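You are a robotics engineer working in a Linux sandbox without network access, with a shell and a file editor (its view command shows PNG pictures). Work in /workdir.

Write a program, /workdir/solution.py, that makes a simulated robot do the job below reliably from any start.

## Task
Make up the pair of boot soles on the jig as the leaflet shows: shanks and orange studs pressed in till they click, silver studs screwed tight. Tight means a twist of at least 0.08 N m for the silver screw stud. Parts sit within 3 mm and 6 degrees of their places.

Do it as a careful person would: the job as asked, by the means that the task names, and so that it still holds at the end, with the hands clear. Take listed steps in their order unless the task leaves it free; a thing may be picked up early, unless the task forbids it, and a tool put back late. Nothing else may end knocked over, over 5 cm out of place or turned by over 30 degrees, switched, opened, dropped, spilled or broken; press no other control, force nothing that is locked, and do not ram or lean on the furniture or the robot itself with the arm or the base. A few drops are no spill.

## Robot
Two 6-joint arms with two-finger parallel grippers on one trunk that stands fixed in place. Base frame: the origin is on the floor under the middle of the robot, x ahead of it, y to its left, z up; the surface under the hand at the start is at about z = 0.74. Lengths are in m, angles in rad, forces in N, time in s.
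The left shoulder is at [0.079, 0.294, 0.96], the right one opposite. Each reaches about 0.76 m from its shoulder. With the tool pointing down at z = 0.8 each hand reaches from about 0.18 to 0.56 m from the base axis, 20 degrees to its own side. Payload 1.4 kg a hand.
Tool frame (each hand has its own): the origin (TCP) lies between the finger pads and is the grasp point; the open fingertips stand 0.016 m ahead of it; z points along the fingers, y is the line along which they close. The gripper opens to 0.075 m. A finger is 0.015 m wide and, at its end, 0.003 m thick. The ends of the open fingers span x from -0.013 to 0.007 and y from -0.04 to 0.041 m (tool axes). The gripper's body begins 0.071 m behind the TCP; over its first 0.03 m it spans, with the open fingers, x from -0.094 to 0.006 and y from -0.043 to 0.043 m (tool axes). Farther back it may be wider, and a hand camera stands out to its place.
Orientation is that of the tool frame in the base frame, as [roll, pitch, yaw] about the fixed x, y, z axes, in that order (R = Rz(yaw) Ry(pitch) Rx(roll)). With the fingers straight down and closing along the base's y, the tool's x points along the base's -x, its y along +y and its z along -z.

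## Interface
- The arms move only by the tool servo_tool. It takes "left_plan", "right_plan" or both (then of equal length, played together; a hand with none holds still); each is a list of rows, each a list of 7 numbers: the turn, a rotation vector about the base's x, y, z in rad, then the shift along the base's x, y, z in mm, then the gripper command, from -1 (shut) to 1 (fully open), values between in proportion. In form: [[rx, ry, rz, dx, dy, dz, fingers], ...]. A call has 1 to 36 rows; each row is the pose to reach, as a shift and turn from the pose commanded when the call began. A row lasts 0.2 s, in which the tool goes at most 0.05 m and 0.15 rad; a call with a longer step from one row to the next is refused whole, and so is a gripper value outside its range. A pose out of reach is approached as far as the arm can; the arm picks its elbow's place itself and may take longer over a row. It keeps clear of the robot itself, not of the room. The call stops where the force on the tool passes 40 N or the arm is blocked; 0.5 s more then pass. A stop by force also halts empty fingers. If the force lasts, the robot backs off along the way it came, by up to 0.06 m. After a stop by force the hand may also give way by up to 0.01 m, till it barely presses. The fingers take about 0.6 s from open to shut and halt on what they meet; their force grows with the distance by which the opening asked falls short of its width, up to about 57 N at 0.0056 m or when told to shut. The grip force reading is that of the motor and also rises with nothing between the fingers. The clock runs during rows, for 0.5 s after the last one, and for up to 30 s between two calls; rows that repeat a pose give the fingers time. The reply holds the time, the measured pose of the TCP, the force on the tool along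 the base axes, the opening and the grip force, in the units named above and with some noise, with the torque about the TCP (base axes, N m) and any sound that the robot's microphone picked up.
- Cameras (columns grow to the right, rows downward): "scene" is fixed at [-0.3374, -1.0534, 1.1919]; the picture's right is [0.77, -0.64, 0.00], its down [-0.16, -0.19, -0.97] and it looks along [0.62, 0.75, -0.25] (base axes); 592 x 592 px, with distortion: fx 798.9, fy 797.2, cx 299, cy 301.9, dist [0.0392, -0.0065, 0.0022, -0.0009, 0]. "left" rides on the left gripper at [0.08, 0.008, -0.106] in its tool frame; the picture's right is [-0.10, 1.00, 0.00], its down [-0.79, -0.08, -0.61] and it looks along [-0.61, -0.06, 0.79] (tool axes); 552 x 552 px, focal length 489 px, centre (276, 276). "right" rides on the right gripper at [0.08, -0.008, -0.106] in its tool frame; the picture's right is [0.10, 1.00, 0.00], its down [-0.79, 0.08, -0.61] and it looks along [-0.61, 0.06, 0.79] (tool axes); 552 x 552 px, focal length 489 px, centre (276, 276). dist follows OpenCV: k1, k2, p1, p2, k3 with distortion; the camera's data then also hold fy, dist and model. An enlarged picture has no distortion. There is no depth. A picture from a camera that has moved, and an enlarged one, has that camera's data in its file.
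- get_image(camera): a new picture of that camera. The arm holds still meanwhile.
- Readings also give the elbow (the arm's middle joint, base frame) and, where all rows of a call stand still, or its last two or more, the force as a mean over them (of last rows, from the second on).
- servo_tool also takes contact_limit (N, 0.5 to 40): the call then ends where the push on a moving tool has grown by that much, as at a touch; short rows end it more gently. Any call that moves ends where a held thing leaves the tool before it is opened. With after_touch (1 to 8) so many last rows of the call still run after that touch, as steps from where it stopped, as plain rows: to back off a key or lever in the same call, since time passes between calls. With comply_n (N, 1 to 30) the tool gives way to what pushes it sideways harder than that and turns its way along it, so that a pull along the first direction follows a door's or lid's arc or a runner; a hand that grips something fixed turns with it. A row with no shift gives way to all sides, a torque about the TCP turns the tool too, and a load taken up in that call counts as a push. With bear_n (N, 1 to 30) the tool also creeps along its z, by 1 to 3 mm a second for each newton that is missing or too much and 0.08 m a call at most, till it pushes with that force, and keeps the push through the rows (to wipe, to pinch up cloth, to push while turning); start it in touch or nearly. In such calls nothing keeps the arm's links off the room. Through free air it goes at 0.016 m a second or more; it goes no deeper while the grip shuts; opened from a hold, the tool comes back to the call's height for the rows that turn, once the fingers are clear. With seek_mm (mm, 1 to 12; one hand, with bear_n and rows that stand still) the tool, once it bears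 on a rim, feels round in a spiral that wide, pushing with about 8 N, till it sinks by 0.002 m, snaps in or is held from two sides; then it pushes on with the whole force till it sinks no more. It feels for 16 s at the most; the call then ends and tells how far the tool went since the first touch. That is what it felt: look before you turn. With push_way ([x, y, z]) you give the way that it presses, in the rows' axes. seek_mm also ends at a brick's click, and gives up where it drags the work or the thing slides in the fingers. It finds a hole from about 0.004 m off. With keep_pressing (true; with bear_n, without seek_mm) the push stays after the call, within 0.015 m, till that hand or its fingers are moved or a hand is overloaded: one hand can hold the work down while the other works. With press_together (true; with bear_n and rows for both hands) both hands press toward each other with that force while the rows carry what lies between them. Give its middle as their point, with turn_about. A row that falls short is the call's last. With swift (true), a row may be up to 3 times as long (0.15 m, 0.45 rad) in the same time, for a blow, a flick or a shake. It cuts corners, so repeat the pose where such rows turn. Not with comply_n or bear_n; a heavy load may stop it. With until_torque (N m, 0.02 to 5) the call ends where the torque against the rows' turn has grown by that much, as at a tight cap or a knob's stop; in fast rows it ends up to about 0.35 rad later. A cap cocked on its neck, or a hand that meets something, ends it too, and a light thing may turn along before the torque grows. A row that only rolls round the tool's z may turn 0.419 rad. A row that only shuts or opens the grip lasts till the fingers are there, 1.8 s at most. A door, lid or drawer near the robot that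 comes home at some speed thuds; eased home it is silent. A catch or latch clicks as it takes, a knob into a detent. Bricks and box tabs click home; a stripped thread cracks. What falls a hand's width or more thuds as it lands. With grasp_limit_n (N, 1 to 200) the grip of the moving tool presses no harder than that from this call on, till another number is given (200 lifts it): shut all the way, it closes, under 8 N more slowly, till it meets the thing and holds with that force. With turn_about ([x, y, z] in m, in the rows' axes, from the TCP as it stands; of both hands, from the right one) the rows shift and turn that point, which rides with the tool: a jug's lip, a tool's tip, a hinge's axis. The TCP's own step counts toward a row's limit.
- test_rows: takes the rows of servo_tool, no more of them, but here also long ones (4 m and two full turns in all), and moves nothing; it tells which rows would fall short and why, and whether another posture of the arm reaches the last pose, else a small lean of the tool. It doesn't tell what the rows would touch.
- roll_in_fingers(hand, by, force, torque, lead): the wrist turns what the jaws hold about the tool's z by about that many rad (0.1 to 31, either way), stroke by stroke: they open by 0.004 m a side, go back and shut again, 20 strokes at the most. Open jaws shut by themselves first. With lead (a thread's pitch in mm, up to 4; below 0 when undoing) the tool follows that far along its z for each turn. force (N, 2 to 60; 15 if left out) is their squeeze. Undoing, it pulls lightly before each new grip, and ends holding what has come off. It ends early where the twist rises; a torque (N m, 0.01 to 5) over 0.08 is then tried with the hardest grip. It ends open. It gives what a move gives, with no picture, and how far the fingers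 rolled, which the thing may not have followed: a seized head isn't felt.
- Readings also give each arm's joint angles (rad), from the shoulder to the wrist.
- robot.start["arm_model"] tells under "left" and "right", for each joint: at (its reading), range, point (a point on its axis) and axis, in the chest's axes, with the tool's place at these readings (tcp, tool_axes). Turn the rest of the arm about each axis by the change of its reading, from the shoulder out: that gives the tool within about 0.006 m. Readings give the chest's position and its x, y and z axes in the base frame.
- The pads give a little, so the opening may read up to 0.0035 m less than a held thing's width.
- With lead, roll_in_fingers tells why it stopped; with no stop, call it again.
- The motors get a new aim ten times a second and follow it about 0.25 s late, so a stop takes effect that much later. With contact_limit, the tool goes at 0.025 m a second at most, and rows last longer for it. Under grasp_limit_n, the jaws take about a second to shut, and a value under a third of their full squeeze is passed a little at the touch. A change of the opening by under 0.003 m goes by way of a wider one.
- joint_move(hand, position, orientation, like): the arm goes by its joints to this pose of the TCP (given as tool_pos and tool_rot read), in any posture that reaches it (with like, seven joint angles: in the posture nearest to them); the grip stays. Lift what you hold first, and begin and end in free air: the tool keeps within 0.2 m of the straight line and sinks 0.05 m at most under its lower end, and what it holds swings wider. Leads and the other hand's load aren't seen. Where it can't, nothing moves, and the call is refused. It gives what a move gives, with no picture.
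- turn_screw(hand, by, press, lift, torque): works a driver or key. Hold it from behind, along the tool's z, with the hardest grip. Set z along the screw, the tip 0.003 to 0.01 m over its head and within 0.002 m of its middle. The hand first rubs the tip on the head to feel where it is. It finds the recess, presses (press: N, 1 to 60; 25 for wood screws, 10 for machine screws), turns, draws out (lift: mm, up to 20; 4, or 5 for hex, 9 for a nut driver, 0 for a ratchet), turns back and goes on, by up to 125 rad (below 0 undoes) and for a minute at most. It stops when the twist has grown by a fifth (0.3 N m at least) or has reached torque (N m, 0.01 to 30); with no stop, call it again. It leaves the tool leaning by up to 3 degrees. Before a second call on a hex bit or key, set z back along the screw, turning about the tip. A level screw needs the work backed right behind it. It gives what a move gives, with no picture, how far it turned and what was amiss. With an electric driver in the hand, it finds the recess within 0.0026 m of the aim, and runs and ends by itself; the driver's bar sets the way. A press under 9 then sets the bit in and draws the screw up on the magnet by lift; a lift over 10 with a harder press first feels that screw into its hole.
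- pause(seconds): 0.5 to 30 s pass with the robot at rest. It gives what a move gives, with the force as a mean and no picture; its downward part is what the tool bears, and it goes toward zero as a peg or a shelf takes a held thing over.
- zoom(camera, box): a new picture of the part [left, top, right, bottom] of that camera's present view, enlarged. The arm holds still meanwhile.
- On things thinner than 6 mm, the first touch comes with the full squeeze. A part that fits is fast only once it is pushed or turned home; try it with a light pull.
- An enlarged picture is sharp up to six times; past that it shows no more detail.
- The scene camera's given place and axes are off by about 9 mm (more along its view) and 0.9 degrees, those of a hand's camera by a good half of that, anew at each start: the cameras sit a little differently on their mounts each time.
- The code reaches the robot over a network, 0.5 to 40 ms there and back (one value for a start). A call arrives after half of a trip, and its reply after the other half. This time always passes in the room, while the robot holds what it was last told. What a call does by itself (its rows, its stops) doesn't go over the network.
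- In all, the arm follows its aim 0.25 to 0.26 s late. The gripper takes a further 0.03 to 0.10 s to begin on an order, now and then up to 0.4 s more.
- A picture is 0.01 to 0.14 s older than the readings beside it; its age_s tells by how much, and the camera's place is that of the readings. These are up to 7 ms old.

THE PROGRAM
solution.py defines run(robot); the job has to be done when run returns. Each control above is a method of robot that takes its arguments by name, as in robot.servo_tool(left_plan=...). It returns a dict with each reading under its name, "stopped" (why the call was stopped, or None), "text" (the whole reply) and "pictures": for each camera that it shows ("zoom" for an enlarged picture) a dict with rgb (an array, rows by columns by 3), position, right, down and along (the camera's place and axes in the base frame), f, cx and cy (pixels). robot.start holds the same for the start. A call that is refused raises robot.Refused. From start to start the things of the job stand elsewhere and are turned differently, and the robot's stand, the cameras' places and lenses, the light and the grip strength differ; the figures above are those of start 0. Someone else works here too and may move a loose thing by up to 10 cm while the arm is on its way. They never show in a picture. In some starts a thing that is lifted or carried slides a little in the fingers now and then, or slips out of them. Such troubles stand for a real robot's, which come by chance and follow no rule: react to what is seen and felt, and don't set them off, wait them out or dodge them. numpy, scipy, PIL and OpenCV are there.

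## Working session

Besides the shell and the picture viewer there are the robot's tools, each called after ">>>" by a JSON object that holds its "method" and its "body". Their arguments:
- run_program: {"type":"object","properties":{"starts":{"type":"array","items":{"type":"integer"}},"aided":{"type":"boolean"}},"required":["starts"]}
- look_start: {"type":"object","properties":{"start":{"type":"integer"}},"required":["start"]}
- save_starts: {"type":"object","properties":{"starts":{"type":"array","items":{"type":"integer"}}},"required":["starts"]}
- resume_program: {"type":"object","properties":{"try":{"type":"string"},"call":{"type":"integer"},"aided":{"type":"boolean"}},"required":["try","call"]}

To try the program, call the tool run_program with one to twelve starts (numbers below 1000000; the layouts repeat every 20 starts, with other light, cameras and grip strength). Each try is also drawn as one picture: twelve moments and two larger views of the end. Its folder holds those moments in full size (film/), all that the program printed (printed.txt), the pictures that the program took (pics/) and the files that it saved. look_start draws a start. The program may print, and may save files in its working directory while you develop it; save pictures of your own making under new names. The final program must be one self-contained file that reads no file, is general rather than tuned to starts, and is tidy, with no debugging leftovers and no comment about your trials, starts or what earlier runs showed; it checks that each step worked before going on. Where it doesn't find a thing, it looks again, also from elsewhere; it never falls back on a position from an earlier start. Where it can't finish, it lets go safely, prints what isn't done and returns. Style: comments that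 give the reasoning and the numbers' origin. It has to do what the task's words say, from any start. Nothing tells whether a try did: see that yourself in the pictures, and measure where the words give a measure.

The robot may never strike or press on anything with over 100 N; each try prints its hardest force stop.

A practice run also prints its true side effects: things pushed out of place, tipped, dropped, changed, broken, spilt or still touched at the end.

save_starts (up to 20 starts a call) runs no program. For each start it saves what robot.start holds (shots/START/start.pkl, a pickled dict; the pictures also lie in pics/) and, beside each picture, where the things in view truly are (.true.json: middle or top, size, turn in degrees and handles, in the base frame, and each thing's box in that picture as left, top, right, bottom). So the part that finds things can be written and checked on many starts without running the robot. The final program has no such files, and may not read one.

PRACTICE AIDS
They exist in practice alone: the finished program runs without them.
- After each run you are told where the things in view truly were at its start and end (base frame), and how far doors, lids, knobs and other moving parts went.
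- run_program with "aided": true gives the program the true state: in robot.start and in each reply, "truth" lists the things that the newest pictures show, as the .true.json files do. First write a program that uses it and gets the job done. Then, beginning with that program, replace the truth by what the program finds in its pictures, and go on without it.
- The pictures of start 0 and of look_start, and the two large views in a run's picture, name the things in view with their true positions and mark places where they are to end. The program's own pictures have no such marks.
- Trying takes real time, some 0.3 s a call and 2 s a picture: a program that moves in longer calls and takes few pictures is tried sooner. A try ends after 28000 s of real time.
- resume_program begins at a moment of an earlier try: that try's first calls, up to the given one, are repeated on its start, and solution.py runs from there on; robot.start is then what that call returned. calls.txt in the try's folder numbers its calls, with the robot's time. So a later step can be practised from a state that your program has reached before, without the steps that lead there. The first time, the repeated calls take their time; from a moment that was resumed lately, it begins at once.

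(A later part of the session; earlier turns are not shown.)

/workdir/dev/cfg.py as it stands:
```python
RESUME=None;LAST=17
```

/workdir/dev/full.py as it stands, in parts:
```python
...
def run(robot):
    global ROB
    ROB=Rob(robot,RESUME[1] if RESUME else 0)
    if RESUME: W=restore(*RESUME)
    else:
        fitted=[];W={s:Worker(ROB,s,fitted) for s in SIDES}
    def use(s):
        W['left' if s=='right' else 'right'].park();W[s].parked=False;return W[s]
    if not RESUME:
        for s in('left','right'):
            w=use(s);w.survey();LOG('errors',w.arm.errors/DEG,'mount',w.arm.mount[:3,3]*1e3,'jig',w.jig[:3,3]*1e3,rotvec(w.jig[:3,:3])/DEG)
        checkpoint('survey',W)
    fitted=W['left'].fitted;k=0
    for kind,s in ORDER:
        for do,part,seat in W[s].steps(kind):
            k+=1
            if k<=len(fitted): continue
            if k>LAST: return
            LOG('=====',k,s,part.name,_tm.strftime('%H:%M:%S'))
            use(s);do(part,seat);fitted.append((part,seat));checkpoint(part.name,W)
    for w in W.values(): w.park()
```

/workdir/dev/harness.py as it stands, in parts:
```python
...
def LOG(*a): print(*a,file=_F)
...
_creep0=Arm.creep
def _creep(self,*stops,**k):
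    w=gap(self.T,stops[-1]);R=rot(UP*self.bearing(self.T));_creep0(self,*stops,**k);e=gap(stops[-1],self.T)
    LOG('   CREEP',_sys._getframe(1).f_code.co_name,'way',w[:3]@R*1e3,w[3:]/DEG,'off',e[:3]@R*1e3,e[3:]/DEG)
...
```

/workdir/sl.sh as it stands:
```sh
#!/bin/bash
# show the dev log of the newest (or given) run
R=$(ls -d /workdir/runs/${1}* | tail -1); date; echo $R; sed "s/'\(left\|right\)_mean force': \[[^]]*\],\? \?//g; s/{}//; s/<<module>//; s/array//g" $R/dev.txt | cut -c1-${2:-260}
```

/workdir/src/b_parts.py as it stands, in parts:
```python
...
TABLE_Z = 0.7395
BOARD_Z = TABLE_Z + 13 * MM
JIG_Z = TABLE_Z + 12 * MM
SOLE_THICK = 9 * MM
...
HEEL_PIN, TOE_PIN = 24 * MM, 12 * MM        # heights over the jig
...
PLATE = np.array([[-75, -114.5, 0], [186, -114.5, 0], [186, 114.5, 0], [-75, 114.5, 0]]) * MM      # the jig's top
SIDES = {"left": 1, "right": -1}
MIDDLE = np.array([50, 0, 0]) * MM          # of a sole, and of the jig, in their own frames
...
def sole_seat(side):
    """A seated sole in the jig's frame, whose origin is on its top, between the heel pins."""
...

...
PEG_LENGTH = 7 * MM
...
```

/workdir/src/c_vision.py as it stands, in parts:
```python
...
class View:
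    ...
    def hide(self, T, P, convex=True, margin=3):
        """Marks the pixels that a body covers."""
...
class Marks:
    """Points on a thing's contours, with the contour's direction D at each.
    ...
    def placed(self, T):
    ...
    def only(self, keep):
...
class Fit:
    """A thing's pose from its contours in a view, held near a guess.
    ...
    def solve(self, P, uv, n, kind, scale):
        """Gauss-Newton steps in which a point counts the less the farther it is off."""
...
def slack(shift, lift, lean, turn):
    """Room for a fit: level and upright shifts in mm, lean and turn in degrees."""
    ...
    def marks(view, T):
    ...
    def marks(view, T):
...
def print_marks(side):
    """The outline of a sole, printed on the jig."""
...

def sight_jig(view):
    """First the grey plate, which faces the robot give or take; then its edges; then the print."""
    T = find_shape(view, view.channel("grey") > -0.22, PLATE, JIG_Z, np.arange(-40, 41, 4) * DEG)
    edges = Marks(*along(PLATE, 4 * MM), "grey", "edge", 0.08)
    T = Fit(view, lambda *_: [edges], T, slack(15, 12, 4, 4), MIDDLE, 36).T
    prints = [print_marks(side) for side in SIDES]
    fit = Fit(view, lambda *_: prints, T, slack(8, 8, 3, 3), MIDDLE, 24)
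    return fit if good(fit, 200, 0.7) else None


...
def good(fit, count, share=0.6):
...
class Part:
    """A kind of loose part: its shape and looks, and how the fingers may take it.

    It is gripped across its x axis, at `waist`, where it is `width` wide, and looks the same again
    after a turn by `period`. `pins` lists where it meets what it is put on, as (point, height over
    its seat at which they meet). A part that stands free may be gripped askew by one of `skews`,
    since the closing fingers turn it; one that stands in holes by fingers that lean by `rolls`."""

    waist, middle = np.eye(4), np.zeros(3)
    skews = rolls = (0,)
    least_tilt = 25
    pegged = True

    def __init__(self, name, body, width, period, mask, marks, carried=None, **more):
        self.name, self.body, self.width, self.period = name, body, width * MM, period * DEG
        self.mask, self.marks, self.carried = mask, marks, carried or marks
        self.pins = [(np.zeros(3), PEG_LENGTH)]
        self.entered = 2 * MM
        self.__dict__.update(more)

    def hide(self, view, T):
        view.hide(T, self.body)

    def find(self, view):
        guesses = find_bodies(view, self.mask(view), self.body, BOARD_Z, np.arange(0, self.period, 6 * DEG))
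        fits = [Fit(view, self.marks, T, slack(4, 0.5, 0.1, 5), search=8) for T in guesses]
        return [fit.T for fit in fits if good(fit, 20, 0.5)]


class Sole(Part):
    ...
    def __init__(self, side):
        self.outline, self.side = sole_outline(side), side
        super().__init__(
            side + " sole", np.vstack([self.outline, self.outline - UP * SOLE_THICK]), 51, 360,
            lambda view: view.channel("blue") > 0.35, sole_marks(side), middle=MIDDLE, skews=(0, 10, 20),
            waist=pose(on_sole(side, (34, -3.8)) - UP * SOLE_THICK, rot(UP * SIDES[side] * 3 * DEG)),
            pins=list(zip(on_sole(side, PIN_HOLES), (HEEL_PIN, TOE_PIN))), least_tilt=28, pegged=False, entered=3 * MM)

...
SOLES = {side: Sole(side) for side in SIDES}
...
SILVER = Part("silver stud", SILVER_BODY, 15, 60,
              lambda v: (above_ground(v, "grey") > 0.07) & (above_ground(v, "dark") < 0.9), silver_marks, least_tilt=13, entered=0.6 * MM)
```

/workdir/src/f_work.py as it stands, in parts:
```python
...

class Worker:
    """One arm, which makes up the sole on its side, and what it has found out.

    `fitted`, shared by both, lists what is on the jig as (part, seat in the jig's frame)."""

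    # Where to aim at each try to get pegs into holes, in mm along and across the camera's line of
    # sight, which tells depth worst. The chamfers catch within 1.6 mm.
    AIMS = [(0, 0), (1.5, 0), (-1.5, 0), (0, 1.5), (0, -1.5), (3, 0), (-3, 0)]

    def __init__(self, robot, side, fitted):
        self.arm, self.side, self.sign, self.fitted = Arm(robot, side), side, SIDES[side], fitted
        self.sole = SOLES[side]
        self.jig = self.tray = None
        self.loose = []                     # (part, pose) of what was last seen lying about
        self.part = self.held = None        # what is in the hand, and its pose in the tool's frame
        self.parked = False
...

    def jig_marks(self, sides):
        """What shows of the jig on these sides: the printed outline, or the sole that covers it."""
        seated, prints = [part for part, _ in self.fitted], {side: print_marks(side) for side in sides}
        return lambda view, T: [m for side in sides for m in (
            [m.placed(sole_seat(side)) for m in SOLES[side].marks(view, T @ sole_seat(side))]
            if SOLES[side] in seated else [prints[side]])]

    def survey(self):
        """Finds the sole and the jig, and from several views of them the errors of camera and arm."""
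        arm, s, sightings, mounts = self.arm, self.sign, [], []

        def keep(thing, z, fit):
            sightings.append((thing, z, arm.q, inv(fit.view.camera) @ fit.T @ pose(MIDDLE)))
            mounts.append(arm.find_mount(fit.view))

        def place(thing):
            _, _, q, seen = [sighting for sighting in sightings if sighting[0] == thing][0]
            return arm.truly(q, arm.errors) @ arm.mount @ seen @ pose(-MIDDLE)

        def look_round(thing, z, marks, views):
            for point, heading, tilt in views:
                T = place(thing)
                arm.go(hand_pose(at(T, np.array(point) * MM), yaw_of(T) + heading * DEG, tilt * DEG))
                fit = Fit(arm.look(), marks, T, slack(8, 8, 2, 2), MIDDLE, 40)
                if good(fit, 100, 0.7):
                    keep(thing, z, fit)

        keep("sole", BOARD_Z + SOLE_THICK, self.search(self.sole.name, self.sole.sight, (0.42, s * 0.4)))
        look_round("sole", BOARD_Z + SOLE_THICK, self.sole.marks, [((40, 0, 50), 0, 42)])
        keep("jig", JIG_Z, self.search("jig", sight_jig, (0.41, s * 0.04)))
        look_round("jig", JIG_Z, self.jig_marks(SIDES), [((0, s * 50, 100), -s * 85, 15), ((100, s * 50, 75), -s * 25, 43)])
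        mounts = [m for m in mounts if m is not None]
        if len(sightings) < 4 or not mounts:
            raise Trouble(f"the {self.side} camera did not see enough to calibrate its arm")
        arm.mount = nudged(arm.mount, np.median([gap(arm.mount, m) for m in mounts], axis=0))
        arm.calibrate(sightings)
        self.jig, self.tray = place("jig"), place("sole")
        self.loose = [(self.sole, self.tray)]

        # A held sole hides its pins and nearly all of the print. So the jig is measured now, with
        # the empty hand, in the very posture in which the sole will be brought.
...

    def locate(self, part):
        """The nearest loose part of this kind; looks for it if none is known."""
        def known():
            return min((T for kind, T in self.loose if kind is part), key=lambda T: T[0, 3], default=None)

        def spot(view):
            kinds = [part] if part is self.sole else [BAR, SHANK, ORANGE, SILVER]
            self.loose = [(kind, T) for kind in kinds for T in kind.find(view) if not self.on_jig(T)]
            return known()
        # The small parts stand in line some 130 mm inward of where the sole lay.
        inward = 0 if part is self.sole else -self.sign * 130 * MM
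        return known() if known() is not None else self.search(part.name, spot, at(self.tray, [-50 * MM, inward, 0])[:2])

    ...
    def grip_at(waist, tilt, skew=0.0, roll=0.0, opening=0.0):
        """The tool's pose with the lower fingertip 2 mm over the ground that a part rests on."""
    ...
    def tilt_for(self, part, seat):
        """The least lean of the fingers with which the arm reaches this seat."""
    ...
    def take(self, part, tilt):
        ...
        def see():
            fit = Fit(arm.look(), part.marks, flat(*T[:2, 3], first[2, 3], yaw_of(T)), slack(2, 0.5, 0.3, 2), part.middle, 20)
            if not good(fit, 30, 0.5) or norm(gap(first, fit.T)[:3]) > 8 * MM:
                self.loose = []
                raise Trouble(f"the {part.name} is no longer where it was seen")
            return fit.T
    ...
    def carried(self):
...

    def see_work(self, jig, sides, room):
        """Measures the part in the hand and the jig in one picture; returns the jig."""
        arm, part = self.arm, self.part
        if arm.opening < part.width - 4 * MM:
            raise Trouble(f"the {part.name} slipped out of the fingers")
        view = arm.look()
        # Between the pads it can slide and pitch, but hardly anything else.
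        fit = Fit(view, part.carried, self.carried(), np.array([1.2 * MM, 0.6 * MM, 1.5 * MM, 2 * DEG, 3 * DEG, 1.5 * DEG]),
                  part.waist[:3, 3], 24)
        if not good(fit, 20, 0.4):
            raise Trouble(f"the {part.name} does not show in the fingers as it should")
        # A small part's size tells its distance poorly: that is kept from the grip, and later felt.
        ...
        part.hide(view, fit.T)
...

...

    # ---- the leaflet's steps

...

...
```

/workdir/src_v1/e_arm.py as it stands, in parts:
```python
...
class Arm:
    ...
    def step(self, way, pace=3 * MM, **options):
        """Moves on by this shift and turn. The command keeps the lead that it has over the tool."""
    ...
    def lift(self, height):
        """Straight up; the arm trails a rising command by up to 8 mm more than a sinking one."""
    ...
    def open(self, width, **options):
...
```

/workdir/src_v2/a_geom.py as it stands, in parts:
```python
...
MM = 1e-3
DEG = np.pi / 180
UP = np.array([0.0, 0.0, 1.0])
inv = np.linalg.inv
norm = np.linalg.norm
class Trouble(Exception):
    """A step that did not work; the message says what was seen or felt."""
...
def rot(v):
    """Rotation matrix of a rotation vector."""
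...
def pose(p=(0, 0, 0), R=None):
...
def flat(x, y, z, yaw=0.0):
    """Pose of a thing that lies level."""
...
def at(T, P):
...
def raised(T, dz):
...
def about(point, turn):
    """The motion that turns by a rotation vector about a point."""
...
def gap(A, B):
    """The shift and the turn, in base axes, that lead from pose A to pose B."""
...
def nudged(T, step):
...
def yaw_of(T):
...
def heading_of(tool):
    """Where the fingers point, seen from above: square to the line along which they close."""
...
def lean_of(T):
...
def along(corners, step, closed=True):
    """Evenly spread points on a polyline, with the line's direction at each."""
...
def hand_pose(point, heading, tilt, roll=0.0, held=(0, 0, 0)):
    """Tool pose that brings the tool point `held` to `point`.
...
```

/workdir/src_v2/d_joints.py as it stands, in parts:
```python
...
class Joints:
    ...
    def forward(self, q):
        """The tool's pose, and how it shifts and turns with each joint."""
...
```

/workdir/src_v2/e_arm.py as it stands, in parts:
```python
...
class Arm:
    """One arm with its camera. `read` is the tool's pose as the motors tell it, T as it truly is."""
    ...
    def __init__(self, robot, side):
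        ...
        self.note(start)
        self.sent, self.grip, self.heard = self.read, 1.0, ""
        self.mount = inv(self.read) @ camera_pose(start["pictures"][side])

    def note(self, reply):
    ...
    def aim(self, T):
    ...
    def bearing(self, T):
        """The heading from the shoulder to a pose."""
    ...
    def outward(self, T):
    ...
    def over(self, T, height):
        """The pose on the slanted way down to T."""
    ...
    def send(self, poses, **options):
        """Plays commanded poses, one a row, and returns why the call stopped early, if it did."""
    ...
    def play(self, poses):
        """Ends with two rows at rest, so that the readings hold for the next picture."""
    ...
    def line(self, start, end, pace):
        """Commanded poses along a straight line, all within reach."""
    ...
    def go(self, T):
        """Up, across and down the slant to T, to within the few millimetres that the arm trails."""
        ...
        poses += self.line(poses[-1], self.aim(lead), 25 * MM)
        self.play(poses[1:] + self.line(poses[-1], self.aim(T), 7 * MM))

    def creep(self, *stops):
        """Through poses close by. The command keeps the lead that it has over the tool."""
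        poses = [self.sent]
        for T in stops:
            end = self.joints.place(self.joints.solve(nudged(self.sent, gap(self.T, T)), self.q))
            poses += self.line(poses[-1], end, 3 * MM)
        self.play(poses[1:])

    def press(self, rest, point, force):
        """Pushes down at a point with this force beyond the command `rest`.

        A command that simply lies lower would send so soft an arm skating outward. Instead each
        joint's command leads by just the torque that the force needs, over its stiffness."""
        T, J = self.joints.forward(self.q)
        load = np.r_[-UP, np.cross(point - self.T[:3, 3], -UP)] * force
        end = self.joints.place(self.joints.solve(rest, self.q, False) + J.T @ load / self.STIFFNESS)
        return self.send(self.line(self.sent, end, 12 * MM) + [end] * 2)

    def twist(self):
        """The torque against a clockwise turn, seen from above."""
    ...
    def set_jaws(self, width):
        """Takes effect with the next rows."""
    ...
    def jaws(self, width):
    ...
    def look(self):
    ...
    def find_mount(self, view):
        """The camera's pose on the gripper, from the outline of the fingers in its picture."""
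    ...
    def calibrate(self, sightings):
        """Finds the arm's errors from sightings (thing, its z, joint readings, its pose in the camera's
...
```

```bash
cd /workdir; ls -t dev | head -30; cat dev/e11.py 2>/dev/null | head -60; ./sl.sh 018 220 | grep -v "fit \|CREEP\|MISS" | tail -75
```

```text
t33.py
t32.py
e13.py
t31.py
cfg.py
t30.py
t29.py
t28.py
lib.py
harness.py
t27.py
t26.py
t25.py
full.py
t24.py
t23.py
t22.py
e12.py
e11.py
e10.py
t21.py
t20.py
t19.py
e9.py
t18.py
e8.py
t17.py
e7.py
e6.py
t16.py
HEXTOP=Marks(*along(circle(8.66*MM,9*MM,6),1*MM),'grey','edge',0.04)
DISC=Marks(*along(circle(5.3*MM,15.7*MM,48),1*MM),'grey','edge',0.04)
def run(robot):
    global ROB
    ROB=Rob(robot,33)
    W=restore('/workdir/runs/011_start0/ck_sole_right.pkl');w=W['right'];arm=w.arm;L=W['left'].arm
    arm.open(0.075)
    arm.go(hand_pose(np.array([0.44,-0.31,0.89]),0,0));v=arm.look()
    g=v.channel('grey');bg=np.median(g[v.hidden==0]);dark=v.channel('dark');db=np.median(dark[v.hidden==0])
    mk=lambda v,T:[HEXTOP,DISC]
    S=[Fit(v,mk,T,slack(3,0.5,0.01,10),search=6).T for T in find_bodies(v,(g>bg+0.07)&(dark<db+0.9),SILVER_STUD,BOARD_Z,np.arange(-30,30,10)*DEG)]
    S.sort(key=lambda T:-T[1,3]);stud=S[0]
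    grip=lambda T:hand_pose(T[:3,3]+UP*3*MM,yaw_of(T),13*DEG,held=[0,0,16*MM])
    arm.open(0.034)
    arm.go(arm.over(grip(stud),20*MM));v=arm.look();stud=Fit(v,mk,stud,slack(1.2,1,0.3,5),search=16).T
    arm.step(gap(arm.T,arm.over(grip(stud),5*MM)));v=arm.look();stud=Fit(v,mk,stud,slack(1.2,1,0.3,5),search=16).T
    LOG('miss',mmdeg(gap(arm.T,grip(stud))))
    arm.settle(grip(stud),tries=1);LOG('miss',mmdeg(gap(arm.T,grip(stud))))
    held=inv(arm.T)@stud
    arm.open(0)
    arm.lift(25*MM);v=arm.look()
    f=Fit(v,mk,arm.T@held@pose(-UP*0),slack(1.5,1.5,1,3),search=16);held=inv(arm.T)@f.T;LOG('held',held[:3,3]*1e3)
    hole=lambda sole:at(sole,on_sole('right',SILVER_HOLES[0]))
    def tool(sole,h): return hand_pose(hole(sole)+UP*h,arm.bearing(hole(sole))+90*DEG,13*DEG,held=held[:3,3])
    w.held=held;checkpoint('held',W)
    L.open(0.075);L.go(hand_pose(np.array([0.35,0.22,0.81]),-65*DEG,45*DEG))
    arm.go(arm.over(tool(w.sole,7*MM),12*MM));v=arm.look()
    f=Fit(v,w.marks,w.sole,slack(2,2,1,1),MIDDLE,16);sole=f.T
    zoomat("left",[226,230,336,340])
    arm.step(gap(arm.T,arm.over(tool(sole,7*MM),2*MM)));v=arm.look()
    f=Fit(v,w.marks,sole,slack(2,2,1,1),MIDDLE,16);sole=f.T;LOG('miss',mmdeg(gap(arm.T,tool(sole,7*MM))))
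    zoomat('right',[200,130,350,280])
    arm.step(gap(arm.T,tool(sole,3*MM)),1*MM);v=arm.look()
    f=Fit(v,w.marks,sole,slack(2,2,1,1),MIDDLE,16);sole=f.T;LOG('miss',mmdeg(gap(arm.T,tool(sole,7*MM))))
    zoomat('right',[200,130,350,280]);zoomat("left",[226,230,336,340])
    w.held=held;w.sole=sole
    checkpoint('silver',W)
    P=hole(sole);T0=tool(sole,4*MM)
    def stud():
        LOG('   stud by arm',((arm.T@held)[:3,3]-P)*1e3,'truth',[(t['centre'],t['yaw'],t['tilt']) for t in ROB.truth or [] if 'silver' in t['name'] and abs(t['centre'][1])<0.1])
    for k in range(3):
        path=[arm.aim(about(P,-UP*a)@T0) for a in np.linspace(0,np.pi,25)]
        for part in (path[:9],path[9:17],path[17:]):
            arm.send(part+part[-1:]*2);stud()
        zoomat("left",[226,230,336,340]);stud()
        arm.open(0.026);stud()
        arm.send(path[::-1]+path[:1]*2);arm.look();stud()
        arm.open(0);stud()
    w.P=P;w.T0=T0;checkpoint('turned',W)
#99 t=232.0  right _send<open<run  (4, ([0.0, 0.0, 0.0])) -> [470.5 -17.0 784.1] F [0.4, -1.0, -0.2] M [0.04, -0.04, 0.03] w 0.014 56.7   2.7s
   stud by arm [0.9 -0.1 2.7] lag [0.3 0.8 5.2 -4.2 -2.3 -2.5] q6 -1.574 truth [([0.468, -0.019, 0.767], -145.0, 0)]
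#100 t=239.0  right _send<run {'until_torque': 0.12} (24, ([-4.3, 5.1, -0.7])) -> [463.4 -9.2 784.1] F [1.4, 1.3, 1.0] M [0.15, 0.01, 0.04] w 0.014 56.5   12.8s
   stud by arm [-1.9 2.6 2.8] lag [-5.8 2.3 5.3 -7.6 1.8 6.3] q6 1.550 truth [([0.468, -0.019, 0.767], 36.0, 0)]
#101 t=242.9  right _send<run {'swift': True} (16, ([4.3, -5.1, 0.1])) -> [471.2 -16.2 783.9] F [-2.2, -1.9, 0.1] M [0.01, -0.01, -0.02] w 0.0258 0.0   4.0s
   stud by arm [1.6 0.8 2.4] lag [0.5 2.3 3.8 1.2 -0.3 -5.5] q6 -1.571 truth [([0.468, -0.019, 0.767], 36.0, 0)]
#102 t=244.5  right _send<open<run  (4, ([0.0, 0.0, 0.0])) -> [470.1 -16.8 782.9] F [1.3, 0.5, 0.4] M [0.0, -0.03, 0.0] w 0.0138 56.9   3.2s
   stud by arm [0.5 0.1 1.5] lag [0.3 4.7 -4.7 4.0 -0.2 0.8] q6 -1.577 truth [([0.468, -0.019, 0.767], 36.0, 0)]
#103 t=250.8  right _send<run {'until_torque': 0.12} (24, ([-4.3, 5.1, -0.7])) -> [463.9 -11.9 781.9] F [-6.6, -4.9, 0.0] M [0.03, 0.07, 0.1] w 0.0138 57.0   13.3s
   stud by arm [-1.5 -0.1 0.6] lag [-0.1 8.6 -13.5 6.7 3.8 5.5] q6 1.551 truth [([0.468, -0.019, 0.766], -144.0, 0)]
#104 t=255.6  right _send<run {'swift': True} (16, ([4.3, -5.1, 0.1])) -> [470.5 -16.9 783.0] F [0.9, 0.8, -0.2] M [-0.06, -0.03, -0.05] w 0.0258 0.1   5.1s
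   stud by arm [1.0 0.0 1.5] lag [-0.5 9.4 -11.2 10.5 -4.2 -2.8] q6 -1.573 truth [([0.468, -0.019, 0.766], -144.0, 0)]
#105 t=257.1  right _send<open<run  (4, ([0.0, 0.0, 0.0])) -> [469.8 -17.4 783.0] F [-1.5, -1.0, 0.4] M [0.05, -0.11, -0.01] w 0.0137 56.9   1.8s
   stud by arm [0.2 -0.5 1.6] lag [0.2 4.0 -0.6 -2.2 -2.3 -4.5] q6 -1.572 truth [([0.468, -0.019, 0.766], -144.0, 0)]
#106 t=264.6  right _send<run {'until_torque': 0.12} (24, ([-4.3, 5.1, -0.4])) -> [463.7 -9.3 782.9] F [6.6, 3.7, -0.1] M [0.03, 0.11, 0.23] w 0.0136 57.4   16.2s
   stud by arm [-1.6 2.6 1.5] lag [-4.6 4.0 0.6 -0.5 4.1 16.3] q6 1.541 truth [([0.468, -0.019, 0.766], 37.0, 0)]
#107 t=269.0  right _send<run {'swift': True} (16, ([4.3, -5.1, 0.1])) -> [472.2 -16.6 784.0] F [4.3, 3.8, 0.0] M [-0.08, 0.0, -0.05] w 0.0258 0.0   3.6s
   stud by arm [2.7 0.4 2.5] lag [1.7 7.9 -3.1 7.8 -2.2 -2.5] q6 -1.574 truth [([0.468, -0.019, 0.766], 37.0, 0)]
#108 t=270.6  right _send<open<run  (4, ([0.0, 0.0, 0.0])) -> [469.9 -16.9 783.6] F [0.2, 0.2, -0.1] M [-0.04, 0.0, -0.03] w 0.0139 56.6   1.5s
   stud by arm [0.3 -0.0 2.2] lag [-0.5 2.2 6.8 -8.5 -2.3 -5.0] q6 -1.571 truth [([0.468, -0.02, 0.766], 36.0, 0)]
#109 t=271.7  right _send<run {'until_torque': 0.12} (24, ([-4.3, 5.1, -0.1])) -> [469.9 -18.9 783.8] F [-2.0, -1.4, -0.7] M [0.05, -0.09, 0.06] w 0.0139 57.2 stopped in row 2 (right hand): the torque grew by the amount 
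   TEXT ['stopped in row 2 (right hand): the torque grew by the amount asked; the commanded pose is now the measured one']
   stud by arm [0.4 -2.0 2.4] lag [-0.0 0.0 -0.0 0.0 -0.0 -0.0] q6 -1.537 truth [([0.468, -0.021, 0.766], 35.0, 0)]
CHECKPOINT tight 109
#110 pic 1 left ['run', '<module>']
#111 pic 2 right ['_look', 'run']
   stud by arm [0.4 -2.0 2.4] lag [-0.0 0.0 -0.0 0.0 -0.0 -0.0] q6 -1.537 truth [([0.468, -0.021, 0.766], 35.0, 0)]
#112 t=272.9  right _send<run  (3, ([0.0, 0.0, 0.0])) -> [470.0 -18.8 783.9] F [-1.6, -0.7, -0.6] M [-0.06, 0.01, 0.11] w 0.0139 56.7   1.2s
   stud by arm [0.5 -1.9 2.5] lag [-0.0 -0.6 1.5 -0.9 -0.0 -0.0] q6 -1.537 truth [([0.468, -0.021, 0.766], 35.0, 0)]
#113 t=274.3  right _send<run  (4, ([-0.0, -0.1, 0.0])) -> [470.5 -17.4 784.1] F [-1.9, -1.7, -0.9] M [0.01, 0.02, 0.23] w 0.0139 57.3   1.5s
   stud by arm [1.0 -0.4 2.6] lag [-2.0 -4.8 10.4 -4.0 -0.0 1.6] q6 -1.518 truth [([0.468, -0.019, 0.766], 34.0, 0)]
#114 t=275.6  right _send<run  (4, ([-0.1, -0.1, 0.0])) -> [470.9 -17.9 784.0] F [0.9, -0.2, -1.0] M [-0.04, 0.08, 0.3] w 0.0139 56.7   1.4s
   stud by arm [1.5 -0.9 2.5] lag [-0.8 -6.4 13.3 -8.3 0.5 16.2] q6 -1.512 truth [([0.468, -0.019, 0.766], 33.0, 0)]
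#115 t=277.0  right _send<run  (4, ([-0.1, -0.1, 0.0])) -> [470.9 -17.8 783.7] F [0.4, -0.2, 0.4] M [-0.02, -0.01, 0.51] w 0.0139 57.3   1.4s
   stud by arm [1.5 -0.8 2.2] lag [-1.0 -8.3 15.7 -11.7 1.0 29.2] q6 -1.505 truth [([0.468, -0.019, 0.766], 33.0, 0)]
#116 t=278.4  right _send<run  (4, ([-0.1, -0.1, 0.0])) -> [470.9 -17.9 783.7] F [1.6, 0.2, -0.5] M [0.03, 0.05, 0.55] w 0.0139 56.9   1.4s
   stud by arm [1.5 -0.9 2.2] lag [-1.3 -6.9 13.0 -11.6 0.6 43.8] q6 -1.499 truth [([0.468, -0.019, 0.766], 33.0, 0)]
#117 t=279.7  right _send<run  (4, ([-0.1, -0.1, 0.0])) -> [470.9 -17.9 783.7] F [1.9, 0.4, 0.3] M [0.04, 0.01, 0.69] w 0.014 57.2   1.8s
   stud by arm [1.5 -0.9 2.2] lag [-1.7 -10.6 20.1 -19.5 0.3 55.1] q6 -1.490 truth [([0.468, -0.019, 0.766], 33.0, 0)]
#118 t=281.1  right _send<run  (4, ([-0.1, -0.1, 0.0])) -> [470.9 -17.9 783.7] F [3.1, -0.4, 0.7] M [0.01, 0.03, 0.73] w 0.014 57.0   1.8s
   stud by arm [1.6 -0.9 2.2] lag [-1.9 -11.5 21.9 -21.6 0.8 61.1] q6 -1.475 truth [([0.468, -0.019, 0.766], 33.0, 0)]
#119 t=282.4  right _send<run  (4, ([-0.1, -0.1, 0.0])) -> [470.6 -18.2 783.8] F [3.2, 0.4, 0.5] M [0.0, 0.13, 0.75] w 0.0138 56.8   2.0s
   stud by arm [1.4 -1.1 2.3] lag [-1.4 -3.8 7.4 -10.8 2.7 66.6] q6 -1.460 truth [([0.468, -0.019, 0.766], 33.0, 0)]
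#120 t=283.8  right _send<run  (4, ([-0.1, -0.1, 0.0])) -> [470.5 -18.1 783.8] F [2.0, 0.1, -0.1] M [0.03, 0.08, 0.77] w 0.0139 56.6   1.9s
   stud by arm [1.4 -1.0 2.3] lag [-2.0 0.4 -0.8 -3.2 2.5 68.1] q6 -1.442 truth [([0.468, -0.019, 0.766], 33.0, 0)]
#121 t=285.1  right _send<run  (4, ([-0.1, -0.1, 0.0])) -> [470.5 -18.2 783.8] F [2.5, -0.5, 2.0] M [0.01, 0.08, 0.79] w 0.0139 57.0   2.0s
   stud by arm [1.4 -1.1 2.3] lag [-2.1 -0.1 0.1 -4.0 2.7 70.1] q6 -1.423 truth [([0.468, -0.019, 0.766], 33.0, 0)]
#122 t=286.5  right _send<run  (4, ([-0.1, -0.1, 0.0])) -> [470.2 -18.2 783.8] F [-1.3, -2.3, -0.6] M [0.05, 0.04, 0.79] w 0.0145 57.4   1.9s
   stud by arm [1.2 -1.0 2.3] lag [-3.1 2.7 -5.4 1.1 1.3 67.6] q6 -1.400 truth [([0.468, -0.019, 0.766], 33.0, 0)]
#123 t=287.8  right _send<run  (4, ([-0.2, -0.3, 0.0])) -> [470.2 -18.4 783.8] F [0.2, -0.7, 1.0] M [0.03, 0.06, 0.75] w 0.0146 57.0   2.7s
   stud by arm [1.4 -1.3 2.3] lag [-3.9 0.2 -0.7 -2.0 -0.6 65.1] q6 -1.357 truth [([0.468, -0.019, 0.766], 33.0, 0)]
#124 t=289.2  right _send<run  (4, ([-0.2, -0.3, 0.0])) -> [470.4 -19.0 783.9] F [-1.2, -2.3, 0.2] M [0.02, -0.07, 0.75] w 0.0147 56.7   1.8s
   stud by arm [1.7 -1.8 2.4] lag [-3.0 -1.4 2.9 -4.5 -0.4 63.2] q6 -1.315 truth [([0.468, -0.019, 0.766], 33.0, 0)]
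#125 t=290.5  right _send<run  (4, ([-0.2, -0.3, 0.0])) -> [470.2 -19.3 783.9] F [-1.2, -2.9, -0.6] M [0.03, -0.05, 0.73] w 0.0152 56.7   2.0s
   stud by arm [1.6 -2.1 2.4] lag [-3.2 -0.2 0.6 -2.6 -0.5 63.8] q6 -1.275 truth [([0.468, -0.019, 0.766], 33.0, 0)]
#126 t=291.9  right _send<run  (4, ([-0.2, -0.2, 0.0])) -> [470.2 -19.8 784.1] F [-2.1, -1.6, -0.9] M [0.04, -0.03, 0.66] w 0.0154 56.6   2.2s
   stud by arm [1.8 -2.6 2.6] lag [-2.8 -0.1 1.1 -2.4 -0.9 59.1] q6 -1.230 truth [([0.468, -0.019, 0.766], 33.0, 0)]
#127 t=293.2  right _send<run  (4, ([-0.2, -0.2, 0.0])) -> [470.1 -20.2 784.2] F [2.3, 0.9, -0.5] M [-0.03, 0.05, 0.59] w 0.0156 56.5   2.4s
   stud by arm [1.8 -2.9 2.7] lag [-2.5 2.6 -3.7 2.9 -1.2 53.9] q6 -1.184 truth [([0.468, -0.019, 0.766], 33.0, 0)]
#128 t=294.6  right _send<run  (4, ([-0.2, -0.2, 0.0])) -> [469.8 -20.3 784.0] F [2.2, 0.1, 0.2] M [-0.11, 0.08, 0.56] w 0.0157 56.9   2.4s
   stud by arm [1.6 -3.0 2.5] lag [-2.5 0.4 -0.2 -0.1 0.6 55.2] q6 -1.145 truth [([0.468, -0.019, 0.766], 33.0, 0)]
#129 t=295.9  right _send<run  (4, ([-0.2, -0.2, 0.0])) -> [469.5 -20.5 784.1] F [2.7, 0.7, 1.2] M [-0.02, 0.04, 0.51] w 0.0156 57.4   2.5s
   stud by arm [1.5 -3.2 2.5] lag [-3.4 -0.2 1.2 0.1 -2.6 44.4] q6 -1.094 truth [([0.468, -0.019, 0.766], 33.0, 0)]
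#130 t=297.3  right _send<run  (4, ([-0.2, -0.2, 0.0])) -> [469.2 -20.9 783.9] F [1.7, 0.4, 0.8] M [-0.02, 0.03, 0.5] w 0.0156 56.8   2.3s
   stud by arm [1.3 -3.6 2.3] lag [-3.2 -0.9 1.9 -0.5 -2.4 42.8] q6 -1.052 truth [([0.468, -0.019, 0.766], 33.0, 0)]
#131 t=298.6  right _send<run  (4, ([-0.2, -0.2, 0.0])) -> [468.9 -21.3 783.9] F [0.3, -1.5, 0.1] M [-0.03, 0.06, 0.48] w 0.0156 57.1   1.7s
   stud by arm [1.1 -4.1 2.3] lag [-3.3 -3.5 6.8 -4.8 -3.9 37.2] q6 -1.006 truth [([0.468, -0.019, 0.766], 33.0, 0)]
#132 t=300.0  right _send<run  (4, ([-0.2, -0.2, 0.0])) -> [468.5 -21.5 784.0] F [-0.2, -1.5, -0.1] M [-0.06, 0.02, 0.41] w 0.0156 56.6   1.9s
   stud by arm [0.8 -4.2 2.5] lag [-2.7 -1.1 2.6 -1.2 -1.5 35.4] q6 -0.965 truth [([0.468, -0.019, 0.766], 33.0, 0)]
#133 t=301.3  right _send<run  (4, ([-0.2, -0.2, 0.0])) -> [468.3 -21.9 784.0] F [1.0, -0.5, -0.2] M [-0.04, 0.08, 0.33] w 0.0156 56.7   2.2s
   stud by arm [0.8 -4.6 2.5] lag [-2.3 -3.3 7.0 -4.5 -2.3 28.2] q6 -0.918 truth [([0.468, -0.019, 0.766], 34.0, 0)]
#134 t=302.7  right _send<run  (4, ([-0.3, -0.2, 0.0])) -> [467.9 -21.9 784.1] F [0.7, -0.5, -0.2] M [-0.02, 0.08, 0.3] w 0.0155 56.7   2.9s
   stud by arm [0.5 -4.7 2.6] lag [-3.0 -0.8 2.5 0.7 -3.9 21.2] q6 -0.871 truth [([0.468, -0.019, 0.766], 34.0, 0)]
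#135 pic 3 left ['run', '<module>']
#136 pic 4 right ['_look', 'run']
```

```bash
cd /workdir; rm -rf src_v3; cp -r src src_v3; python3 - <<'E'
import re
def sub(f,a,b,n=1):
    s=open(f).read();assert s.count(a)>=1,(f,a);open(f,'w').write(s.replace(a,b) if n==0 else s.replace(a,b,n))
sub('src/b_parts.py','114.5','114.6',0)
# ---- arm
sub('src/e_arm.py','''        self.sent, self.grip, self.heard = self.read, 1.0, ""
''','''        self.sent, self.grip, self.heard = self.read, 1.0, ""
        self.lead = np.zeros(6)     # by how much a command must lead the tool at the foot of the slant
''')
sub('src/e_arm.py','''        self.play(poses[1:] + self.line(poses[-1], self.aim(T), 7 * MM))
''','''        self.play(poses[1:] + self.line(poses[-1], self.aim(T), 7 * MM))
        self.lead = gap(self.T, T)

    def land(self, T, height, force=0.0):
        """Backs off up the slant and comes down it anew, to `height` over T, and then pushes with `force`.

        Small corrections would be lost in the joints' friction or overshoot. A fresh approach with
        a corrected lead comes to rest within about 0.5 mm."""
        poses = [self.sent]
        back = self.over(self.T, max(0, T[2, 3] + 12 * MM - self.T[2, 3]))
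        for stop, pace in ((back, 12), (self.over(T, 17 * MM), 12), (self.over(T, 6 * MM), 7), (self.over(T, height), 3)):
            poses += self.line(poses[-1], self.reachable(nudged(self.aim(stop), self.lead)), pace * MM)
        self.rest = poses[-1]
        self.play(poses[1:] + self.line(poses[-1], self.loaded(T[:3, 3], force), 6 * MM) * (force > 0))

    def reachable(self, command):
        return self.joints.place(self.joints.solve(command, self.q))
''')
sub('src/e_arm.py','''    def creep(self, *stops):
        """Through poses close by. The command keeps the lead that it has over the tool."""
        poses = [self.sent]
        for T in stops:
            end = self.joints.place(self.joints.solve(nudged(self.sent, gap(self.T, T)), self.q))
            poses += self.line(poses[-1], end, 3 * MM)
        self.play(poses[1:])

    def press(self, rest, point, force):
        """Pushes down at a point with this force beyond the command `rest`.

        A command that simply lies lower would send so soft an arm skating outward. Instead each
        joint's command leads by just the torque that the force needs, over its stiffness."""
        T, J = self.joints.forward(self.q)
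        load = np.r_[-UP, np.cross(point - self.T[:3, 3], -UP)] * force
        end = self.joints.place(self.joints.solve(rest, self.q, False) + J.T @ load / self.STIFFNESS)
        return self.send(self.line(self.sent, end, 12 * MM) + [end] * 2)
''','''    def creep(self, T):
        """Straight to a pose close by. The command keeps the lead that it has over the tool."""
        self.rest = self.reachable(nudged(self.sent, gap(self.T, T)))
        self.play(self.line(self.sent, self.rest, 3 * MM))

    def loaded(self, point, force):
        """The command that pushes down at a point with this force more than the command `rest` does.

        A command that simply lies lower would send so soft an arm skating outward. Instead each
        joint's command leads by just the torque that the force needs, over its stiffness."""
        load = np.r_[-UP, np.cross(point - self.T[:3, 3], -UP)] * force
        torques = self.joints.forward(self.q)[1].T @ load
        return self.joints.place(self.joints.solve(self.rest, self.q, False) + torques / self.STIFFNESS)

    def press(self, point, force):
        end = self.loaded(point, force)
        return self.send(self.line(self.sent, end, 12 * MM) + [end] * 2)
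''')
sub('src/e_arm.py','''        self.sent, self.grip, self.heard = self.read, 1.0, ""
''','''        self.sent = self.rest = self.read
        self.grip, self.heard = 1.0, ""
''')
sub('src/e_arm.py','''        self.play(poses[1:] + self.line(poses[-1], self.loaded(T[:3, 3], force), 6 * MM) * (force > 0))''','''        self.play(poses[1:] + self.line(poses[-1], self.loaded(self.T[:3, 3], force), 6 * MM) * (force > 0))''')
# ---- vision
sub('src/c_vision.py','''def sight_jig(view):''','''def plate_sides():
    P, D = along(PLATE, 4 * MM)
    return Marks(P, D, "grey", "edge", 0.08).only(abs(D[:, 0]) > 0.5)


def sight_jig(view):''')
s=open('src/f_work.py').read()
a=s.index('    def jig_marks(');b=s.index('    def locate(')
s=s[:a]+'''    def jig_marks(self, sides):
        """What shows of the jig on these sides: the printed outline, or the sole that covers it.
        Until both soles are on, the plate's edges count as well."""
        seated = [side for side in sides if any(part is SOLES[side] for part, _ in self.fitted)]
        bare = [print_marks(side) for side in sides if side not in seated]
        bare += [plate_sides()] if bare else []
        return lambda view, T: bare + [m.placed(sole_seat(side)) for side in seated
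                                       for m in SOLES[side].marks(view, T @ sole_seat(side))]

    def survey(self):
        """Finds the sole and the jig, and from several views of them the errors of camera and arm."""
        arm, s, sightings, mounts = self.arm, self.sign, [], []

        def keep(thing, z, fit):
            """Returns the thing's pose in the light of all sightings so far."""
            seen = inv(fit.view.camera) @ fit.T
            sightings.append((thing, z, arm.q, seen @ pose(MIDDLE)))
            mounts.extend(m for m in [arm.find_mount(fit.view)] if m is not None)
            if mounts:
                arm.mount = nudged(arm.mount, np.median([gap(arm.mount, m) for m in mounts], axis=0))
            arm.calibrate(sightings)
            return arm.T @ arm.mount @ seen

        def look_again(T, marks, point, heading, tilt):
            arm.go(hand_pose(at(T, np.array(point) * MM), yaw_of(T) + heading * DEG, tilt * DEG))
            view = arm.look()
            fits = (Fit(view, marks, T, slack(8, 8, 2, 2), MIDDLE, search) for search in (40, 80))
            return next((fit for fit in fits if good(fit, 100, 0.7)), None)

        # Someone may shift the sole between two looks, so each sighting of it stands alone.
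        top = BOARD_Z + SOLE_THICK
        self.tray = keep("sole", top, self.search(self.sole.name, self.sole.sight, (0.42, s * 0.4)))
        fit = look_again(self.tray, self.sole.marks, (40, 0, 50), 0, 42)
        self.loose = [(self.sole, keep("sole again", top, fit))] if fit else []
        self.jig = keep("jig", JIG_Z, self.search("jig", sight_jig, (0.41, s * 0.04)))
        for place in ((0, s * 50, 100), -s * 85, 15), ((100, s * 50, 75), -s * 25, 43):
            fit = look_again(self.jig, self.jig_marks(SIDES), *place)
            if fit is None:
                raise Trouble(f"the {self.side} hand lost sight of the jig")
            self.jig = keep("jig", JIG_Z, fit)
        if not mounts:
            raise Trouble(f"the {self.side} camera did not make out its fingers")

        # A held sole hides its pins and most of the print. So the jig is measured now, with the
        # empty hand, in the very posture in which the sole will be brought.
        seat = raised(self.jig @ sole_seat(self.side), HEEL_PIN)
        arm.go(arm.over(self.grip_at(seat @ self.sole.waist, self.tilt_for(self.sole, sole_seat(self.side))), 8 * MM))
        fit = Fit(arm.look(), self.jig_marks(SIDES), self.jig, slack(3, 2, 0.7, 1), MIDDLE, 20)
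        if not good(fit, 60, 0.7):
            raise Trouble(f"the {self.side} hand did not see the jig from close by")
        self.jig = fit.T

'''+s[b:]
s=s.replace('''            fit = Fit(arm.look(), part.marks, flat(*T[:2, 3], first[2, 3], yaw_of(T)), slack(2, 0.5, 0.3, 2), part.middle, 20)
            if not good(fit, 30, 0.5) or norm(gap(first, fit.T)[:3]) > 8 * MM:''','''            fit = Fit(arm.look(), part.marks, part.settled(T), slack(3, 0.5, 0.3, 2), part.middle, 30)
            if not good(fit, 30, 0.5) or norm(gap(first, fit.T)[:3]) > 12 * MM:''')
a=s.index('    def see_work(');b=s.index('    # ---- the leaflet')
s=s[:a]+'''    def see_held(self, view):
        """Measures how the part sits in the fingers."""
        arm, part, guess = self.arm, self.part, self.carried()
        if arm.opening < part.width - 4 * MM:
            raise Trouble(f"the {part.name} slipped out of the fingers")
        # Between the pads it can slide and pitch, but hardly anything else.
        room = np.array([1.2 * MM, 0.6 * MM, 1.5 * MM, 2 * DEG, 3 * DEG, 1.5 * DEG])
        for search in (24, 48, 12, 12, 12):
            fit = Fit(view, part.carried, guess, room * (1 + (search != 24)), part.waist[:3, 3], search)
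            guess = fit.T
            if good(fit, 20, part.sure) and (abs(fit.x[:6]) < room).all():
                break
        if not good(fit, 20, 0.45):
            raise Trouble(f"the {part.name} does not show in the fingers as it should")
        # A small part's size tells its distance poorly: that is kept from the grip, and later felt.
        sight = fit.T[:3, 3] - view.camera[:3, 3]
        farther = norm(self.carried()[:3, 3] - view.camera[:3, 3]) / norm(sight) - 1
        self.held = inv(arm.T) @ pose(sight * farther * part.pegged) @ fit.T
        part.hide(view, fit.T)

    def see_jig(self, view, jig, room):
        for kind, seat in self.fitted:
            if kind not in SOLES.values():
                kind.hide(view, jig @ seat)
        sides = [self.side] if self.part.pegged else SIDES
        fit = Fit(view, self.jig_marks(sides), jig, room, MIDDLE, 20 if room[0] > 1.5 * MM else 8)
        if not good(fit, 30, 0.5):
            raise Trouble(f"the {self.side} hand does not see where the {self.part.name} goes")
        return fit.T

    def see_work(self, jig, near=True):
        """Measures the part in the hand and the jig in one picture; returns the jig."""
        view = self.arm.look()
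        self.see_held(view)
        if self.part is self.sole:      # too little shows to tell more than the play in the first joint
            return self.see_jig(view, self.jig, np.array([0.5 * MM, 1.5 * MM, 0.4 * MM, *[0.2 * DEG] * 3]))
        return self.see_jig(view, jig, slack(1.5, 0.3, 0.2, 0.5) if near else slack(3, 2, 1, 1))

    def misses(self, seat):
        """How far each of the held part's pegs or holes is from its place."""
        points = np.array([point for point, _ in self.part.pins])
        return at(self.carried(), points) - at(seat, points)

    def enter(self, seat):
        """Brings the held part down until its pegs are in their holes, or its holes on their pins.
        Returns the jig as last seen.

        A peg that has missed sticks where it stands, so each new try begins with a lift."""
        arm, part, jig = self.arm, self.part, self.jig
        first, *lower = sorted({height for _, height in part.pins}, reverse=True)

        def tool(height, aside=np.zeros(3)):
            return pose(aside) @ raised(jig @ seat, height) @ inv(self.held)

        def is_in(mouth):
            return self.misses(jig @ seat)[:, 2].max() < mouth - part.entered

        # Pegs are first set down 6 mm beside their holes, where the touch tells their height exactly.
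        beside = rot(UP * arm.bearing(jig @ seat)) @ [-3.5, self.sign * 3.5, 0] * MM * part.pegged
        arm.go(arm.over(tool(first, beside), 12 * MM))
        jig = self.see_work(jig, near=False)
        asked = tool(first, beside)
        arm.land(asked, 3 * MM)
        arm.lead += 0.8 * gap(arm.T, arm.over(asked, 3 * MM))
        if part.pegged:
            arm.press(self.carried()[:3, 3], 2)
        jig = self.see_work(jig, near=False)
        if part.pegged:
            sight = self.carried()[:3, 3] - (arm.T @ arm.mount)[:3, 3]
            short = PEG_LENGTH - self.misses(jig @ seat)[:, 2].min()
            self.held = inv(arm.T) @ pose(sight * short / sight[2]) @ self.carried()

        aims = [rot(UP * heading_of(arm.T)) @ [*aim, 0] * MM for aim in self.AIMS]
        for _ in range(10):
            asked = tool(first, aims[0])
            arm.land(asked, -2 * MM, 1.5) if part.pegged else arm.land(asked, -5 * MM)
            jig = self.see_work(jig)
            if is_in(first):
                for mouth in lower:
                    arm.creep(tool(mouth - 6 * MM))
                    jig = self.see_work(jig)
                if all(is_in(mouth) for mouth in lower):
                    return jig
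                aims = aims[1:] + aims[:1]
                continue
            arm.lead += 0.6 * gap(arm.T, asked) * [1, 1, 0, 0, 0, 1]
            if norm(self.misses(jig @ seat)[:, :2] - aims[0][:2], axis=1).max() < 0.8 * MM:
                aims = aims[1:] + aims[:1]
        raise Trouble(f"the {part.name} did not find its place")

    def let_go(self):
        self.arm.jaws(self.part.width + 12 * MM)
        self.part = self.held = None

    def lay(self, seat):
        """A sole or the bar: onto the pins, and down until it rests."""
        arm, jig = self.arm, self.enter(seat)
        for _ in range(3):
            arm.creep(raised(jig @ seat, -3 * MM) @ inv(self.held))
            jig = self.see_work(jig)
            if self.misses(jig @ seat)[:, 2].max() < 1.5 * MM:
                return self.let_go()
        raise Trouble(f"the {self.part.name} sticks on its pins")

    def press_in(self, seat):
        """A shank or an orange stud: pushes harder and harder until it clicks."""
        arm, jig = self.arm, self.enter(seat)
        heard = arm.heard
        for force in (5, 8, 12, 16):
            stopped = arm.press(self.carried()[:3, 3], force)
            heard += arm.heard
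            if stopped or "snap" in heard:
                break
        if not stopped:
            arm.press(self.carried()[:3, 3], 0)
        if "snap" not in heard:
            raise Trouble(f"the {self.part.name} did not click")
        self.let_go()

    def screw_in(self, seat):
        """A silver stud: half turns with a light grip, then a measured twist."""
        arm, part = self.arm, self.part
        seat = self.enter(seat) @ seat
        axis, lead = seat[:3, 3], gap(arm.aim(raised(seat, 5.8 * MM) @ inv(self.held)), arm.rest)[:3]
        lead[:2] = arm.lead[:2]
        for stroke in range(16):
            start = raised(seat, max(0, 5.8 - 0.5 * stroke) * MM) @ inv(self.held)
            if stroke:
                lead = np.clip(lead + 0.6 * gap(arm.T, start)[:3], -4 * MM, 4 * MM)
                arm.jaws(12 * MM)
            path = [pose(lead) @ arm.aim(about(axis, -UP * a) @ start) for a in np.linspace(0, np.pi, 25)]
            if arm.send(path[2::2], until_torque=0.15, swift=True) if 0 < stroke < 10 else arm.send(path[1:], until_torque=0.15):
                for _ in range(4):
                    arm.send([about(axis, -UP * 0.02) @ arm.sent] * 3)
                    if arm.twist() > 0.25:
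                        arm.send([arm.read])
                        return self.let_go()
            arm.set_jaws(26 * MM)
            arm.send([arm.sent] + path[::-2] + path[:1], swift=True)
        raise Trouble(f"the {part.name} did not get tight")

    def fit(self, put, part, seat):
        """Takes a part and puts it in its seat."""
        def once():
            if self.part and self.arm.opening < part.width - 4 * MM:
                self.part, self.loose = None, []
            if self.part is None:
                self.take(part, self.tilt_for(part, seat))
            put(seat)
        persist(once)
        self.fitted.append((part, seat))

'''+s[b:]
s=s.replace('''class Worker:''','''def persist(step, tries=4):
    """Repeats a step that runs into trouble; each try begins by looking again."""
    for left in reversed(range(tries)):
        try:
            return step()
        except Trouble as trouble:
            if not left:
                raise
            print(f"Trying again: {trouble}.")


class Worker:''')
s=s.replace('''    AIMS = [(0, 0), (1.5, 0), (-1.5, 0), (0, 1.5), (0, -1.5), (3, 0), (-3, 0)]''','''    AIMS = [(0, 0), (-1.3, 0), (1.3, 0), (0, 1.2), (0, -1.2), (-2.6, 0), (2.6, 0)]''')
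open('src/f_work.py','w').write(s)
sub('src/c_vision.py','''    least_tilt = 25
    pegged = True
''','''    least_tilt = 25
    pegged = True
    sure = 0.75         # the share of its contours that a true fit meets
    top = 0.0           # height of its origin over the ground
''')
sub('src/c_vision.py','''    def find(self, view):
        guesses''','''    def settled(self, T):
        """A measured pose, made level on the board or the table if it is nearly that."""
        for z in (BOARD_Z + self.top, TABLE_Z + self.top):
            if abs(at(T, self.middle)[2] - z) < 4 * MM and lean_of(T) < 2 * DEG:
                return flat(*T[:2, 3], z, yaw_of(T))
        return T

    def find(self, view):
        guesses''')
sub('src/c_vision.py','least_tilt=28, pegged=False,','least_tilt=28, top=SOLE_THICK, pegged=False,')
sub('src/c_vision.py','least_tilt=13, entered=0.6 * MM)','least_tilt=13, entered=0.6 * MM, sure=0.6)')
# ---- harness
sub('dev/harness.py','''def _creep(self,*stops,**k):
    w=gap(self.T,stops[-1]);R=rot(UP*self.bearing(self.T));_creep0(self,*stops,**k);e=gap(stops[-1],self.T)''','''_land0=Arm.land
def _land(self,T,h,*a,**k):
    _land0(self,T,h,*a,**k);R=rot(UP*self.bearing(self.T));e=gap(self.over(T,max(h,0)),self.T)
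    LOG('   LAND h %.0f'%(h*1e3),'lead',self.lead[:3]@R*1e3,self.lead[3:]/DEG,'off',e[:3]@R*1e3,e[3:]/DEG)
Arm.land=_land
def print(*a,_p=print,**k):
    _p(*a,**k)
    if not k: _p('PRINT',*a,file=_F)
def _creep(self,*stops,**k):
    w=gap(self.T,stops[-1]);R=rot(UP*self.bearing(self.T));_creep0(self,*stops,**k);e=gap(stops[-1],self.T)''')
sub('dev/full.py','use(s);do(part,seat);fitted.append((part,seat));','use(s).fit(do,part,seat);')
sub('dev/full.py','w.survey();','persist(w.survey);')
E
./build.sh dev/harness.py dev/cfg.py dev/full.py
```

```text
1341 solution.py
```

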